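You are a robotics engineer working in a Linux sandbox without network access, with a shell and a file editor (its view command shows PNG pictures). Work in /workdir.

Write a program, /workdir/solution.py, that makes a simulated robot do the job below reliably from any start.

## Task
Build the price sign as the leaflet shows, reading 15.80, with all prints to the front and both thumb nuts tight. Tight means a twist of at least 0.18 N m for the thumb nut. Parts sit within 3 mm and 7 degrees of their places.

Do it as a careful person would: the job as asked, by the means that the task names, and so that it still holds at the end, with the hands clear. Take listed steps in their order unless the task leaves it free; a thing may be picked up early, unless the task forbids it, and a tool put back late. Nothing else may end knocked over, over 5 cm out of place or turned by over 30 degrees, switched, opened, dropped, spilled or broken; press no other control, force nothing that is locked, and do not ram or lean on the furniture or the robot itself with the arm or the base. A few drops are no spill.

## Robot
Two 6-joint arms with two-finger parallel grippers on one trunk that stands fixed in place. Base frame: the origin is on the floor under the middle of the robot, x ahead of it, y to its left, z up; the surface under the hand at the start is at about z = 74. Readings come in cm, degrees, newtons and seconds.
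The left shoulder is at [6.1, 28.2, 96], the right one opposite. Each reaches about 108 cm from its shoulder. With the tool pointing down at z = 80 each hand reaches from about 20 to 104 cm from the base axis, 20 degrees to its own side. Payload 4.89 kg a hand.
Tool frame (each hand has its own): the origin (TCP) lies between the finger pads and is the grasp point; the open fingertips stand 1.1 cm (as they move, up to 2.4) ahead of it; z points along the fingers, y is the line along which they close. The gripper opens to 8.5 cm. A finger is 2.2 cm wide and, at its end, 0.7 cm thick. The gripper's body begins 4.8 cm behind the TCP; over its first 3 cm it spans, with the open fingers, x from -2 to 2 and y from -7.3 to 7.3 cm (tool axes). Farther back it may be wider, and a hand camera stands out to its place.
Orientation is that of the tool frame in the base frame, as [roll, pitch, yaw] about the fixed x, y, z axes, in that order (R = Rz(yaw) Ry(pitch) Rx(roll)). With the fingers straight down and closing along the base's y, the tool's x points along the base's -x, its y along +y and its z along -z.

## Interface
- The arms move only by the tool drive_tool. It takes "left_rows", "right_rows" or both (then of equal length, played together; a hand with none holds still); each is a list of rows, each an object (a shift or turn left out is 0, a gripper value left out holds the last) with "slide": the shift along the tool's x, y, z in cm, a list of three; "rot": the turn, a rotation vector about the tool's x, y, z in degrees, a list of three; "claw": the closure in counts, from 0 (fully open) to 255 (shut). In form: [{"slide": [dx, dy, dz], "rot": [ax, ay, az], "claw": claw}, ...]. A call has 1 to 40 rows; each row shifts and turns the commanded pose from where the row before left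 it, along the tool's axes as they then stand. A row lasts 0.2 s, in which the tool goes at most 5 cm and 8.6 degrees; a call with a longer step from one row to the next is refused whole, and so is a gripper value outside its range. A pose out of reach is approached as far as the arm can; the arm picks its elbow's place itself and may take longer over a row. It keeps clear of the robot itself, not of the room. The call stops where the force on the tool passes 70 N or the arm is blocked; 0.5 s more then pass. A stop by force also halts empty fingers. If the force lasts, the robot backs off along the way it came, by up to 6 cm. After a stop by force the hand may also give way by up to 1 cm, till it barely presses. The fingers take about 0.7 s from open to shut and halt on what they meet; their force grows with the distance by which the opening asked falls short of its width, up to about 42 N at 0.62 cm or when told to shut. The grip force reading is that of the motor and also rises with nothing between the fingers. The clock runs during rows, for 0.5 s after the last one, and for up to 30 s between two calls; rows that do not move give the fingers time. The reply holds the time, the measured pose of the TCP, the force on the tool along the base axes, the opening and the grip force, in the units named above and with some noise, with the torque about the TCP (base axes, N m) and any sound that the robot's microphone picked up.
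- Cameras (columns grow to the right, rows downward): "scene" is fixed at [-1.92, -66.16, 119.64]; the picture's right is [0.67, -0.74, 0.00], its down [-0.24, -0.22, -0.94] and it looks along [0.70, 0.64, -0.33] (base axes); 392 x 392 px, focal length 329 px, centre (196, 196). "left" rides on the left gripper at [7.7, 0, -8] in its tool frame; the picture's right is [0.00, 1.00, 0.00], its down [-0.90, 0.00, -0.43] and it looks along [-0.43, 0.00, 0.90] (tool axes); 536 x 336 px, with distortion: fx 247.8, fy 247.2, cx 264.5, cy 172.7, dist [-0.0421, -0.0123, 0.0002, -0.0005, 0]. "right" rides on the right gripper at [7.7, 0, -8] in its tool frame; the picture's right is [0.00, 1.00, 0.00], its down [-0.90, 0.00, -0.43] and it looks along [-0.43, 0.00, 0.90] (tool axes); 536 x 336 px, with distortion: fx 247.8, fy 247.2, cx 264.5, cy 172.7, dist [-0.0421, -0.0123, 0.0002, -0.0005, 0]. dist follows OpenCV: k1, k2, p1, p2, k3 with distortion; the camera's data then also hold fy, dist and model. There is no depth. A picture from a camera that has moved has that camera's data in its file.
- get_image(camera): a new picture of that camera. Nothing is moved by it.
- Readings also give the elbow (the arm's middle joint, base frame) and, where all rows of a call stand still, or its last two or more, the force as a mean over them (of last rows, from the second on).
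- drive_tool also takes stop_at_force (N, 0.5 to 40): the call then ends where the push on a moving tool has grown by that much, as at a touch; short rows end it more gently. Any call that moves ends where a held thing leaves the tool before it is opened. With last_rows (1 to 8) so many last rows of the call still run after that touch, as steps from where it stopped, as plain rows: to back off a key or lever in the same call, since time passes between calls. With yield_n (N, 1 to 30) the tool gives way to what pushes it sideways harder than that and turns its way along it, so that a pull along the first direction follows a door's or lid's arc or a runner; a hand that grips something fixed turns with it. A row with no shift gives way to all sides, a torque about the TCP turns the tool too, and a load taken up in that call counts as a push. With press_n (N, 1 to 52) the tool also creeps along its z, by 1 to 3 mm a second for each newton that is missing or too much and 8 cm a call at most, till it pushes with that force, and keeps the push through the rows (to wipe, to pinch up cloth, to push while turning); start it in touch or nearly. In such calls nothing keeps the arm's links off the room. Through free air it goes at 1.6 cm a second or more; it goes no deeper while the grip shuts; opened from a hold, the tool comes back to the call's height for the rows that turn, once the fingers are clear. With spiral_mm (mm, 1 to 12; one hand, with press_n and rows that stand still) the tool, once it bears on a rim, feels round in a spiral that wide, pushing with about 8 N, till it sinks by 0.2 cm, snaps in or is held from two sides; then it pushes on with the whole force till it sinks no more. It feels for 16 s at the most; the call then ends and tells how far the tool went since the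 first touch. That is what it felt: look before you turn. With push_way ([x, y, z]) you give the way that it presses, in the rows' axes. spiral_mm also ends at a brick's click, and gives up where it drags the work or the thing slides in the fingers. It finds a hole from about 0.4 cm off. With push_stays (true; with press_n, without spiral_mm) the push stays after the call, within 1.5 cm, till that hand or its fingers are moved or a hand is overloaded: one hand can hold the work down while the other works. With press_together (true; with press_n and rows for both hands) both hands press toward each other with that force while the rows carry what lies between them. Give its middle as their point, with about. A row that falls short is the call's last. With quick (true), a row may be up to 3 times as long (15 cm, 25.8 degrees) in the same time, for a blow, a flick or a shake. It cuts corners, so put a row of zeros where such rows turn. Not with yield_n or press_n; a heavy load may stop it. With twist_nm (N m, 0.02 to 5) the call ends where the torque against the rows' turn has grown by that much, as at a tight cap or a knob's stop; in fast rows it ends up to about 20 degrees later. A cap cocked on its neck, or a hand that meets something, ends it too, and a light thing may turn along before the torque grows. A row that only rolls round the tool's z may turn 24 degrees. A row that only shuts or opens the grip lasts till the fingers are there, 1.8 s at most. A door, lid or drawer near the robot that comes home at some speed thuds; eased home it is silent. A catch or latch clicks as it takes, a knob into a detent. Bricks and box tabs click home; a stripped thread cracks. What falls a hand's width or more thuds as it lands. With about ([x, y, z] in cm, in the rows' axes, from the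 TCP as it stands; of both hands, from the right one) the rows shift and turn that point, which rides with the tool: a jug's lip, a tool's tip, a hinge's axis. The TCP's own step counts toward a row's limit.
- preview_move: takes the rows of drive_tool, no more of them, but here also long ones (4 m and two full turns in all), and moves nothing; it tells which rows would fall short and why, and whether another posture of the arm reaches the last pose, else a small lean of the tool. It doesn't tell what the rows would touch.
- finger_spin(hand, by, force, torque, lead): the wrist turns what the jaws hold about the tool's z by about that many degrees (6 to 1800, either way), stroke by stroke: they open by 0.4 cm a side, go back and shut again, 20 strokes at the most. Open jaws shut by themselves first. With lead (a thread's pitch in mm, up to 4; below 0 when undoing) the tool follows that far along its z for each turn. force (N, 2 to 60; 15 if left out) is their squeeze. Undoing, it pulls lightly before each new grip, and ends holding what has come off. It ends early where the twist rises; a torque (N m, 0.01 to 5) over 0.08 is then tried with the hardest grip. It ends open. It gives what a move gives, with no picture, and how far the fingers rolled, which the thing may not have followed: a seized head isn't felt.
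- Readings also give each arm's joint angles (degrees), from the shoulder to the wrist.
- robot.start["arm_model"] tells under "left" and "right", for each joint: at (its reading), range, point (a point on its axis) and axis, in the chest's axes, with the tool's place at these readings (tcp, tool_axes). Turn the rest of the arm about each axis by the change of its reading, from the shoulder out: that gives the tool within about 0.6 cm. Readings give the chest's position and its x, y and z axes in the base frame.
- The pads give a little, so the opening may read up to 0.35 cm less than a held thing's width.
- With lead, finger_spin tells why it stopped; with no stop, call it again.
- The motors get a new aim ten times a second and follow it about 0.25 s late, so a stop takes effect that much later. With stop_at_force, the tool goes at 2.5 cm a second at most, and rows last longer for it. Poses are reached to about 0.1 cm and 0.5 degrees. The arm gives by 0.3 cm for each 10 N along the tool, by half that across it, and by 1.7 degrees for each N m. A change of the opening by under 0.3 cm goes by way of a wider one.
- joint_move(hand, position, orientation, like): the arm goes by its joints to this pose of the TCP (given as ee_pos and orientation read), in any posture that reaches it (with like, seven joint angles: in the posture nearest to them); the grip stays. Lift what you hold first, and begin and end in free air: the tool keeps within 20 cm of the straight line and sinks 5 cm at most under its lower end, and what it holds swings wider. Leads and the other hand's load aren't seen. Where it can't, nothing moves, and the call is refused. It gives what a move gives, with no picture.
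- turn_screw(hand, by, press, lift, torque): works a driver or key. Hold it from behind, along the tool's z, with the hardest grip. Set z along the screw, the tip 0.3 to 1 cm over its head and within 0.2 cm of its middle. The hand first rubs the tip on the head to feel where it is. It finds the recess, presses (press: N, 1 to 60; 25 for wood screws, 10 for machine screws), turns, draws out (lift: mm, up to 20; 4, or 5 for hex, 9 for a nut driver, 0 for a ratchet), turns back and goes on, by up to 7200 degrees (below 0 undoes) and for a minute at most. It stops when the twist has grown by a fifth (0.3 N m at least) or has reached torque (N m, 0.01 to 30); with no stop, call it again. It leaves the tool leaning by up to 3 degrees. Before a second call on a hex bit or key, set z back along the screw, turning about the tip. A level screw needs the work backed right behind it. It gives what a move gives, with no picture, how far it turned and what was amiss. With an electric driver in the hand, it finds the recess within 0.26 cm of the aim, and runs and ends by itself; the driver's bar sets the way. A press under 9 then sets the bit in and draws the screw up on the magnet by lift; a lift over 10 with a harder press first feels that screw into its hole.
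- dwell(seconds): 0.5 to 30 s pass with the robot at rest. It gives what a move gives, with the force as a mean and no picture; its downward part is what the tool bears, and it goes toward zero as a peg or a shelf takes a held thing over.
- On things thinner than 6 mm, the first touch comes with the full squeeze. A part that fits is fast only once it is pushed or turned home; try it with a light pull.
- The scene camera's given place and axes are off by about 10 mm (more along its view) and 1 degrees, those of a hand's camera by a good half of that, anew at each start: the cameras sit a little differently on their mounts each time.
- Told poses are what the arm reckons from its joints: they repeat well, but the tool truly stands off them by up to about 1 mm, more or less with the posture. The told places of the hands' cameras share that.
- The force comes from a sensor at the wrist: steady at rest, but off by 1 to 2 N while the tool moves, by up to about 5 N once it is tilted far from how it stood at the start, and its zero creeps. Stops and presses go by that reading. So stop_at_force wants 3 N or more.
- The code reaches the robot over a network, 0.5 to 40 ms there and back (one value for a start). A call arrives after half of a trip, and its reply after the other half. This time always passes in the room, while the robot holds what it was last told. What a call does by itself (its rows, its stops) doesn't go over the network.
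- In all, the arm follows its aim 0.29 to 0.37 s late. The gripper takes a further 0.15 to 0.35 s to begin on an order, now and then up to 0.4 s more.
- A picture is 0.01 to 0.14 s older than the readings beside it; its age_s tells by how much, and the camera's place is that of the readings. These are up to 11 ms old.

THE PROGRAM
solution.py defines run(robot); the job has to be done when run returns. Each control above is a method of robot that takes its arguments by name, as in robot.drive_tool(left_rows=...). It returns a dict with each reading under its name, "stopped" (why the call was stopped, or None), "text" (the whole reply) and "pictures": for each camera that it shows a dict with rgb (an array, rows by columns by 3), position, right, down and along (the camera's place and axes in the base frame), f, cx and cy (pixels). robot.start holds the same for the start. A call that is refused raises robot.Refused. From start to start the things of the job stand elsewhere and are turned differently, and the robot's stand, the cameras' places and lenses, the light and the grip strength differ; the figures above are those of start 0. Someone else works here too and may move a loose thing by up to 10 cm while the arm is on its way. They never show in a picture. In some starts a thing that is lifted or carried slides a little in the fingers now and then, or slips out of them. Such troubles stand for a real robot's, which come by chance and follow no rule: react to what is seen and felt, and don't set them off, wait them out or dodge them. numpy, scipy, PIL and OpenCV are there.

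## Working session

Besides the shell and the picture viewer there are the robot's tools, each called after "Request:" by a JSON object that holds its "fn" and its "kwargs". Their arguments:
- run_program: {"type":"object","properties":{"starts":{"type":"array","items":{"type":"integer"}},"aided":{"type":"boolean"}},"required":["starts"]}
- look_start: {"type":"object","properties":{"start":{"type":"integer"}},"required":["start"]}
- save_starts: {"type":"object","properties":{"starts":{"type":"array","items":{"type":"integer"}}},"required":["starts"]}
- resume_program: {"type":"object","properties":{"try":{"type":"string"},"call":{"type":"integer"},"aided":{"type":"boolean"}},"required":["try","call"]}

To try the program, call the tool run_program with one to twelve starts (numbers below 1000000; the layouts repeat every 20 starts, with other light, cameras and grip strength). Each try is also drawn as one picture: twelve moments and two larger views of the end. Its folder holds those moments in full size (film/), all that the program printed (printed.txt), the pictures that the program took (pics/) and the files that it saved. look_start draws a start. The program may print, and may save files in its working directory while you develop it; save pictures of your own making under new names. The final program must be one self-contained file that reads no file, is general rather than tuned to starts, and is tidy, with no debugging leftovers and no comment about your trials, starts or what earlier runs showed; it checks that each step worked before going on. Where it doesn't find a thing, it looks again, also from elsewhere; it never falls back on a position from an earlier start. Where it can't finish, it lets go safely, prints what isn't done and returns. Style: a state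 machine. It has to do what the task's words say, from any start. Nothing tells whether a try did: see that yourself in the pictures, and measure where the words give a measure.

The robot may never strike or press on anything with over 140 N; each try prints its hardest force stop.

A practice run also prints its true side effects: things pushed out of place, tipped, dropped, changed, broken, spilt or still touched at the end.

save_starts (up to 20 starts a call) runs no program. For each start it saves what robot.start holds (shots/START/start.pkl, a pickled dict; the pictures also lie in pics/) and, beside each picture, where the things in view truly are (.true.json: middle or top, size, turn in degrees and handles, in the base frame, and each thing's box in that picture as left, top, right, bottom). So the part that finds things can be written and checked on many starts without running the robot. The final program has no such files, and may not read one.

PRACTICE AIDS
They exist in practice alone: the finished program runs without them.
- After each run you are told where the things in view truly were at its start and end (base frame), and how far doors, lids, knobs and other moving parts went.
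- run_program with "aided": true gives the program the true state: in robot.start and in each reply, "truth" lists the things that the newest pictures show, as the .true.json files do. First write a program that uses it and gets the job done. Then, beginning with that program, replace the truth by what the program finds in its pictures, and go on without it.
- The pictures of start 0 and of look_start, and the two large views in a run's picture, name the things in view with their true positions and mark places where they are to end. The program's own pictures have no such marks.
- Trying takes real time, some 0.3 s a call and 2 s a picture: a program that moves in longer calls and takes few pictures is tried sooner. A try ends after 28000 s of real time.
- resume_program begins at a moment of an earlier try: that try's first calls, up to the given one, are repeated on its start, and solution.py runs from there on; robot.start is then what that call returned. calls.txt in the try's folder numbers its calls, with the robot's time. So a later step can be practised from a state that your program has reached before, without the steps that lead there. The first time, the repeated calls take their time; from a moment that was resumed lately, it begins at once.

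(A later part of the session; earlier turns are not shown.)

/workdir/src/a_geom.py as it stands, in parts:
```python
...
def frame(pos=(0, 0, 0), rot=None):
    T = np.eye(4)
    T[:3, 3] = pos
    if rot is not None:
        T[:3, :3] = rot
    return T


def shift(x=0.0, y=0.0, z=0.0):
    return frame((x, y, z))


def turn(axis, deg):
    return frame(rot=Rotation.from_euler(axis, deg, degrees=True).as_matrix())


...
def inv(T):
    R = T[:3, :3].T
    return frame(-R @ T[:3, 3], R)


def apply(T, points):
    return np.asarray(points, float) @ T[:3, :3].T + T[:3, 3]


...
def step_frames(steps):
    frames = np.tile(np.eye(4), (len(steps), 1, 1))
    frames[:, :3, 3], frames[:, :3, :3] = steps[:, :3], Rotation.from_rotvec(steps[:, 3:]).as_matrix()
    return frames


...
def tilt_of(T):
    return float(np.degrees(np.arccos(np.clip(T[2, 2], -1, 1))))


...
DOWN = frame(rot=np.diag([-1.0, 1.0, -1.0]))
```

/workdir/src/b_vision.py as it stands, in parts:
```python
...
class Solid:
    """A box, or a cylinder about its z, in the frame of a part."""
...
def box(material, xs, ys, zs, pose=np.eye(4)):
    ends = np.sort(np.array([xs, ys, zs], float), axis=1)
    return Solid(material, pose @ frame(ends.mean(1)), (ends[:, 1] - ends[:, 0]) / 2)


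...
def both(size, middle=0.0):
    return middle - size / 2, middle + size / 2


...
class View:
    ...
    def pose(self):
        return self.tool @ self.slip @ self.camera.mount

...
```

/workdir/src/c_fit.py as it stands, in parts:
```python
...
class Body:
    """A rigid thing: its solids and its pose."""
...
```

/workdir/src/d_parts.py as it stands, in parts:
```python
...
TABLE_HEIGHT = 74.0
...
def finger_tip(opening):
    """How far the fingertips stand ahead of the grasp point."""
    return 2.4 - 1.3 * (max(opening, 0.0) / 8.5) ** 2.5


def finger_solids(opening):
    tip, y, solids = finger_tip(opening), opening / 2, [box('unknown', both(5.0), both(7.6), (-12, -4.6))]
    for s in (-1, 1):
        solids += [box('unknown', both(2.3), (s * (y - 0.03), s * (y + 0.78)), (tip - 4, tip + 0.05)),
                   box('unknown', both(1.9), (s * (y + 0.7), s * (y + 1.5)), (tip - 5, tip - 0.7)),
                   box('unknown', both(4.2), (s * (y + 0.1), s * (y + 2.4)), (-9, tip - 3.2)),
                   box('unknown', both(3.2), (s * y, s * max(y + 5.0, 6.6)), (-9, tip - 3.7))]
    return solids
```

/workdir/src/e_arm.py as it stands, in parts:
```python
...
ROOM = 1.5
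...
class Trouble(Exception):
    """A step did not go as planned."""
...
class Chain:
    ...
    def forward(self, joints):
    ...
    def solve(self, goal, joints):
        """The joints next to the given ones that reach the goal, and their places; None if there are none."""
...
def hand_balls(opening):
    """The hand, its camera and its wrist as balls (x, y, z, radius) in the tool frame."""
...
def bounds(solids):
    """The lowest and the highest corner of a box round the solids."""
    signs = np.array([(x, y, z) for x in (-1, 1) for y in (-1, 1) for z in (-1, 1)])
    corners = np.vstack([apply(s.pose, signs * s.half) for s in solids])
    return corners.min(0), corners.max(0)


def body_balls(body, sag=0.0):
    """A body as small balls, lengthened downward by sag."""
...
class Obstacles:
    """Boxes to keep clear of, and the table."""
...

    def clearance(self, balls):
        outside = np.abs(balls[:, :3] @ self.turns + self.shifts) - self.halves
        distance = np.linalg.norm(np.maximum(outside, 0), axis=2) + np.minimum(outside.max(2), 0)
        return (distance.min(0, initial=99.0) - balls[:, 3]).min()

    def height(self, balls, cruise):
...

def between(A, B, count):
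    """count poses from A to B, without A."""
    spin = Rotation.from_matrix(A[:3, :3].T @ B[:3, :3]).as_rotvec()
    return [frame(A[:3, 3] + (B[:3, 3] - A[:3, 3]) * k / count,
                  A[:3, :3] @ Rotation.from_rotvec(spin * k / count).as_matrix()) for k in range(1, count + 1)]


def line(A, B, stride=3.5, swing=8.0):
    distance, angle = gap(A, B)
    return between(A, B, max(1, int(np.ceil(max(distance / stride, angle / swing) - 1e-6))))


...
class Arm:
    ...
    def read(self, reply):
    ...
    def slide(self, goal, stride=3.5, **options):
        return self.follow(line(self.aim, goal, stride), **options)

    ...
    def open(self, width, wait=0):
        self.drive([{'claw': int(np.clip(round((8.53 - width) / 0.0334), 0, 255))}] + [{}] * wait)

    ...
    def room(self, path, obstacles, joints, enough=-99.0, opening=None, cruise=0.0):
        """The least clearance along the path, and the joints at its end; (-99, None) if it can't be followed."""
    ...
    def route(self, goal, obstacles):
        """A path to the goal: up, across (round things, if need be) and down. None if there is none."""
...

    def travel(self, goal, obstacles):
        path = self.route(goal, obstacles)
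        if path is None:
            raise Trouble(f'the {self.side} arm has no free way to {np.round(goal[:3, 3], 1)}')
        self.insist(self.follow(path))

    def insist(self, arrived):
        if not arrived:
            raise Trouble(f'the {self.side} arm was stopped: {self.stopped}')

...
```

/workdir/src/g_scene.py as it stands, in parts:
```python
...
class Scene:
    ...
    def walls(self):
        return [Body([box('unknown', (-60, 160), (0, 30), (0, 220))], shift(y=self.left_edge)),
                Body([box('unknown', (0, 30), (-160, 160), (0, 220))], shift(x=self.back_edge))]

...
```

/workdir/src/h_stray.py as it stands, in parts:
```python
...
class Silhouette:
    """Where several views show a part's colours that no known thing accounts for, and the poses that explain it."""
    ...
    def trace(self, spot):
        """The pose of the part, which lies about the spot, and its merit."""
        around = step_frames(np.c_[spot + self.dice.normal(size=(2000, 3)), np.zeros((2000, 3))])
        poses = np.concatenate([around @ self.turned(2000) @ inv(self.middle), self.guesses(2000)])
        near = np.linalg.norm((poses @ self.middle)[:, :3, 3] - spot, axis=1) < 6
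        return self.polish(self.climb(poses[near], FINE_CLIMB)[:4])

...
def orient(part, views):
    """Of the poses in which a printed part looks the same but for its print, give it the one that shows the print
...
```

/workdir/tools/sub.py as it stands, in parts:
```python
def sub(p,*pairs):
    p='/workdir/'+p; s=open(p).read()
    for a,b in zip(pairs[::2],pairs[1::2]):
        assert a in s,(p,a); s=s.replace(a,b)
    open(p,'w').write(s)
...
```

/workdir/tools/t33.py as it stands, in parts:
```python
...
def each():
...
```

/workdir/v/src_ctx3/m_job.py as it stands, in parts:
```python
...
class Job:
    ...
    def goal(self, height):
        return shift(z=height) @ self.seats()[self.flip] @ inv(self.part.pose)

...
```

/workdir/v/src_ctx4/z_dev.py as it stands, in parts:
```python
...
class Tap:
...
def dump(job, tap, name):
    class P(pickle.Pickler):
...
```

```bash
cd /workdir
python - <<'EOF'
exec(open('/workdir/tools/sub.py').read())
# --- hand shapes
sub('src/d_parts.py','''(-9, tip - 3.7))]
    return solids
''','''(-9, tip - 3.7))]
    return solids


def hand_solids(opening):
    """The whole hand, with its wrist and its camera."""
    return finger_solids(opening) + [box('unknown', both(8.4), both(8.4), (-34, -8.5)),
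                                     box('unknown', both(4), both(14.6), (-9, -4.8)),
                                     box('unknown', (2, 10.5), both(5), (-12.6, -6.5))]
''')
sub('src/e_arm.py','''    def clearance(self, balls):
        outside = np.abs(balls[:, :3] @ self.turns + self.shifts) - self.halves
        distance = np.linalg.norm(np.maximum(outside, 0), axis=2) + np.minimum(outside.max(2), 0)
        return (distance.min(0, initial=99.0) - balls[:, 3]).min()
''','''    def distances(self, points):
        outside = np.abs(points.reshape(-1, 3) @ self.turns + self.shifts) - self.halves
        distance = np.linalg.norm(np.maximum(outside, 0), axis=2) + np.minimum(outside.max(2), 0)
        return distance.min(0, initial=99.0).reshape(points.shape[:-1])

    def clearance(self, balls):
        return (self.distances(balls[:, :3]) - balls[:, 3]).min()

    def clearances(self, poses, balls):
        """The least distance of the balls from the boxes and the floor, for each of the poses."""
        points = balls[:, :3] @ poses[:, :3, :3].transpose(0, 2, 1) + poses[:, None, :3, 3]
        return (np.minimum(self.distances(points), points[..., 2] - self.floor) - balls[:, 3]).min(1)
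''','''def between(A, B, count):''','''def pieces(bodies):
    """Each solid of the bodies as a body of its own."""
    return [Body([s], body.pose) for body in bodies for s in body.solids]


def between(A, B, count):''','''    def travel(self, goal, obstacles):
''','''    def posture(self, goal):
        """The joints for a pose in which the tool may point any way; None if there are none."""
        pan = np.degrees(np.arctan2(*(goal[:2, 3] - self.chain.points[0, :2])[::-1])) * self.chain.axes[0, 2]
        tries = (self.chain.solve(goal, np.array([pan, 15, 95, bend, 90, roll]))
                 for bend in (110, 30, 190) for roll in (0, -90, 90, -160, 160))
        return next((found[0] for found in tries if found is not None and abs(found[0][4] - 90) < 55), None)

    def swing(self, goal, obstacles):
        """A path to the goal on which all joints turn evenly; None if it isn't free."""
        here, there = self.chain.solve(self.aim, self.joints), self.posture(goal)
        if here is None or there is None:
            return None
        count = int(np.abs(there - here[0]).sum() / 8) + 1
        poses = [self.chain.forward(here[0] + (there - here[0]) * k / count)[0] for k in range(1, count)] + [goal]
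        path = [T for A, B in zip([self.aim] + poses, poses) for T in line(A, B)]
        enough = min(ROOM, self.room([self.aim], obstacles, self.joints)[0] - 0.15)
        return path if self.room(path, obstacles, self.joints, enough)[0] >= enough else None

    def back_off(self, distance):
        self.insist(self.slide(self.aim @ shift(z=-distance), 1.0, stop_at_force=30))

    def travel(self, goal, obstacles):
''','''        path = self.route(goal, obstacles)
        if path is None:
            raise Trouble(f'the {self.side} arm has no free way to {np''','''        level = max(tilt_of(T @ DOWN) for T in (self.aim, goal)) > 78
        path = None if level else self.route(goal, obstacles)
        path = path or self.swing(goal, obstacles)
        if path is None:
            raise Trouble(f'the {self.side} arm has no free way to {np''')
EOF
cat > src/k_pinch.py <<'EOF'


# ---------------------------------------------------------------- taking up a part as it lies

RESTS = {'tile': (0, -90, 90), 'post': (0, -90, 90), 'nut': (0, -62, 62, -90, 90), 'bar': (0, -45, 45),
         'rail': (0, -45, 45, -135, 135), 'board': (), 'star': ()}
PINCH_DEPTHS = np.r_[-6, -4.5, -3, -2, -1.5, np.arange(-1, 0.8, 0.07), 0.9, 1.2, 1.6]
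PINCH_GAP = 0.9


def finger_balls(opening):
    """The hand as balls, with the very corners of its fingers."""
    tip, y = finger_tip(opening), opening / 2
    corners = [(x, y + out, tip, 0) for x in (-1.1, 0, 1.1) for out in (0, 0.7)]
    corners += [(x, y + 1.35, tip - 0.85, 0) for x in (-0.7, 0.7)]
    return np.vstack([hand_balls(opening), corners, np.multiply(corners, (1, -1, 1, 1))])


def lowest_point(solids, pose):
    """The height of the lowest point of a part."""
    heights = []
    for s in solids:
        T = pose @ s.pose
        across = np.hypot(*T[2, :2]) * s.half[0] if s.is_round else np.abs(T[2, :2]) @ s.half[:2]
        heights.append(T[2, 3] - across - abs(T[2, 2]) * s.half[2])
    return min(heights)


def on_table(part, pose):
    return shift(z=TABLE_HEIGHT - lowest_point(part.solids, pose)) @ pose


def pinch_boxes(part):
    """The boxes across which a part can be pinched, each with the axis along which the fingers close."""
    body = part.solids[0]
    if part.kind == 'nut':
        up = inv(part.pose)[:3, 2]
        first = np.degrees(np.arctan2(up[1], up[0])) + 90
        return [(Solid('black', body.pose @ turn('z', first + more), (1.28, 0.15, 0.46)), 0)
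                for more in (range(0, 180, 30) if abs(up[2]) > 0.95 else (0,))]
    boxes = [(body, k) for k in range(3) if body.half[k] < 3.7 and (k < 2 or part.kind not in ('star', 'post'))]
    if part.kind == 'star':
        boxes += [(Solid('red', shift(z=5.2) @ turn('y', angle), (3.43, 0.19, 0.95)), 0) for angle in (-15, 15)]
        boxes += [(Solid('red', shift(z=5.2), (2.4, 0.19, 3.0)), 1)]
    return boxes


class Pinch:
    """A way to take a part as it lies: the tool's pose in the part's frame, and the width between the fingers."""

    def __init__(self, hold, width, merit):
        self.hold, self.width, self.merit = hold, width, merit
        self.opening = min(width + PINCH_GAP, 8.5)

    def height_at(self, pose):
        """How far the hand, shut or open, stays over the table if the part has that pose."""
        balls = np.vstack([finger_balls(self.width), finger_balls(self.opening)])
        return (apply(pose @ self.hold, balls[:, :3])[:, 2] - balls[:, 3]).min() - TABLE_HEIGHT


def pinches(part, others):
    """The ways in which the fingers can get round the part between the other things, best first."""
    near = [b for b in pieces(others) if Obstacles([b], 0).clearance(body_balls(part)) < 22]
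    things, with_part = Obstacles(near, TABLE_HEIGHT), Obstacles(near + pieces([part]), TABLE_HEIGHT)
    centre, found = apply(part.pose, np.mean(bounds(part.solids), 0)), []
    for solid, k in pinch_boxes(part):
        T, width = part.pose @ solid.pose, 2 * solid.half[k]
        across = T[:3, k]
        if abs(across[2]) > 0.75:
            continue
        down = (across * across[2] - (0, 0, 1)) / np.hypot(*across[:2])
        level = frame(rot=np.column_stack([np.cross(across, down), across, down]))
        long, short = sorted({0, 1, 2} - {k}, key=lambda n: -solid.half[n])
        ticks = [np.arange(0.05 - h, h, 0.1) if n != k else [0] for n, h in enumerate(solid.half)]
        side = apply(T, np.stack(np.meshgrid(*ticks), -1).reshape(-1, 3))
        span = max(0.0, solid.half[long] - 1.1)
        offsets = np.linspace(-span, span, 1 + 2 * min(4, int(span + 0.5)))
        ledge = max(0.0, solid.half[short] - 2.0) * np.sign(T[2, short])
        shut, wide = finger_balls(width), finger_balls(min(width + PINCH_GAP, 8.5))
        for offset, flip, pitch in product(offsets, (0, 180), range(-48, 49, 12)):
            spot = T[:3, 3] + offset * T[:3, long] + ledge * T[:3, short]
            tool = frame(spot) @ level @ turn('z', flip) @ turn('y', pitch) @ shift(z=-finger_tip(width))
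            tools = tool @ step_frames(np.outer(PINCH_DEPTHS, np.eye(6)[2]))
            rooms = with_part.clearances(tools, wide)
            free = int(np.cumprod((rooms > 0.1) & (things.clearances(tools, shut) > 0.05)).sum())
            if free:
                x, _, z = apply(inv(tools[free - 1]), side).T
                touching = side[(np.abs(x) < 1.1) & (np.abs(z - finger_tip(width) + 1.85) < 1.85)]
                if len(touching) > 18:
                    lever = np.linalg.norm(touching.mean(0) - centre)
                    merit = min(len(touching), 90) / 90 + 2 * min(rooms[:free].min(), 0.3) - 0.04 * lever
                    found.append(Pinch(inv(part.pose) @ tools[free - 1], width, merit - 0.004 * abs(pitch)))
    return sorted(found, key=lambda pinch: -pinch.merit)


def rests(part):
    """The poses on the table, best first, that bring a part upright or nearer to it; some it tips on from."""
    tilt = tilt_of(part.pose)
    return [on_table(part, turn('x', angle)) for angle in RESTS[part.kind] if abs(angle) < max(1, tilt - 30)]
EOF
cat > tools/t38.py <<'EOF'
__name__='x'; exec(open('/workdir/tools/t33.py').read())
out=[]
for name,job,wide,close,t in each():
    part=job.part; part.pose,m=Silhouette(part,close,job.scene).trace(np.array(t['centre']))
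    if part.kind in PRINTED: orient(part,close)
    t0=time.time(); P=pinches(part,job.scene.things+job.scene.walls()); dt=time.time()-t0
    dump(job,job.robot,f'/tmp/s_{name}.pkl')
    print(name,part.name,'tilt',round(tilt_of(part.pose)),len(P),'best %.2f w %.1f'%(P[0].merit,P[0].width) if P else '',[(round(tilt_of(R)),sum(p.height_at(R)>(.15 if tilt_of(R)<1 else -.4) for p in P)) for R in rests(part)],'%.1fs'%dt,flush=True)
EOF
python tools/t38.py | sed 's/np.int64//g'
```

```text
100_67 8 tilt 2 97 best 1.48 w 0.8 [(0, (97))] 2.0s
100_92 1 tilt 8 162 best 1.40 w 3.4 [(0, (159))] 2.1s
100_119 board tilt 90 92 best 1.28 w 7.2 [] 2.6s
100_145 . tilt 86 56 best 1.48 w 7.0 [(0, (14))] 1.3s
100_170 bar tilt 1 77 best 1.29 w 1.8 [(0, (77))] 2.7s
100_194 post tilt 90 136 best 1.29 w 2.0 [(0, (77))] 1.8s
100_220 star tilt 106 27 best 1.40 w 6.9 [] 0.6s
100_244 nut tilt 88 0  [(0, 0)] 0.3s
101_66 bar tilt 1 95 best 1.27 w 1.8 [(0, (65))] 2.0s
101_93 unit tilt 90 29 best 1.44 w 4.2 [(0, (13))] 1.6s
101_119 board tilt 1 154 best 1.29 w 0.4 [] 1.9s
101_144 post tilt 90 144 best 1.29 w 2.0 [(0, (77))] 1.3s
101_170 star tilt 103 24 best 1.39 w 6.9 [] 0.6s
101_194 rail tilt 3 57 best 1.26 w 2.4 [(0, (0))] 2.2s
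102_68 . tilt 90 101 best 1.55 w 7.0 [(0, (23))] 0.9s
102_92 rail tilt 90 140 best 1.26 w 1.1 [(0, (0)), (45, (0)), (45, (15))] 2.4s
102_118 8 tilt 1 134 best 1.48 w 3.4 [(0, (134))] 1.0s
102_143 post tilt 90 137 best 1.29 w 2.0 [(0, (64))] 2.2s
102_194 star tilt 90 11 best 1.20 w 6.9 [] 0.6s
102_221 nut tilt 180 8 best 0.58 w 2.6 [(0, (0)), (62, (0)), (62, (0)), (90, (1)), (90, (0))] 0.9s
102_248 unit tilt 89 22 best 1.54 w 7.0 [(0, (0))] 1.6s
103_67 bar tilt 0 154 best 1.29 w 1.8 [(0, (3))] 1.5s
103_91 post tilt 0 278 best 1.50 w 2.0 [(0, (269))] 2.9s
104_66 nut tilt 90 0  [(0, 0)] 0.1s
104_91 8 tilt 0 146 best 1.39 w 0.8 [(0, (146))] 1.5s
104_116 1 tilt 90 78 best 1.38 w 3.4 [(0, (22))] 1.5s
104_142 board tilt 90 64 best 1.22 w 7.2 [] 1.3s
104_168 star tilt 44 30 best 1.41 w 6.9 [] 1.5s
105_67 post tilt 0 258 best 1.50 w 2.0 [(0, (253))] 3.0s
108_67 nut tilt 88 0  [(0, 0)] 0.1s
108_91 post tilt 1 246 best 1.50 w 2.0 [(0, (245))] 2.6s
108_116 8 tilt 180 81 best 1.37 w 3.4 [(0, (0)), (90, (3)), (90, (0))] 1.2s
108_141 . tilt 2 180 best 1.39 w 1.6 [(0, (154))] 1.4s
111_67 unit tilt 90 14 best 1.60 w 7.0 [(0, (0))] 1.3s
111_94 8 tilt 5 172 best 1.39 w 3.4 [(0, (170))] 1.4s
111_119 1 tilt 1 160 best 1.36 w 0.8 [(0, (160))] 1.2s
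111_146 nut tilt 100 0  [(0, 0), (62, 0), (62, 0)] 0.1s
```

```bash
cd /workdir; ls; wc -l src/*.py; cat build.sh
```

```text
build.sh
drops.py
lib0.py
pics
runs
shots
solution.py
src
start0
tools
v
x1.py
    77 src/a_geom.py
   179 src/b_vision.py
   198 src/c_fit.py
   101 src/d_parts.py
   348 src/e_arm.py
   119 src/f_map.py
   265 src/g_scene.py
   208 src/h_stray.py
    99 src/k_pinch.py
   534 src/m_job.py
   157 src/z_dev.py
  2285 total
#!/bin/bash
# build.sh [resume-state] [stop-expression] [extra file]
cd /workdir
{ cat src/[a-w]_*.py; cat src/z_dev.py; [ -n "$3" ] && cat $3
echo "RESUME = '$1'"; echo "STOP = lambda job: ${2:-False}"; echo "DUMP = ('choose', 'carry', 'insert', 'recover', 'verify', 'tighten', 'put_back', 'search', 'inventory', 'grasp')"; } > solution.py
python tools/lint.py solution.py; python -c "import ast;ast.parse(open('solution.py').read())"
```

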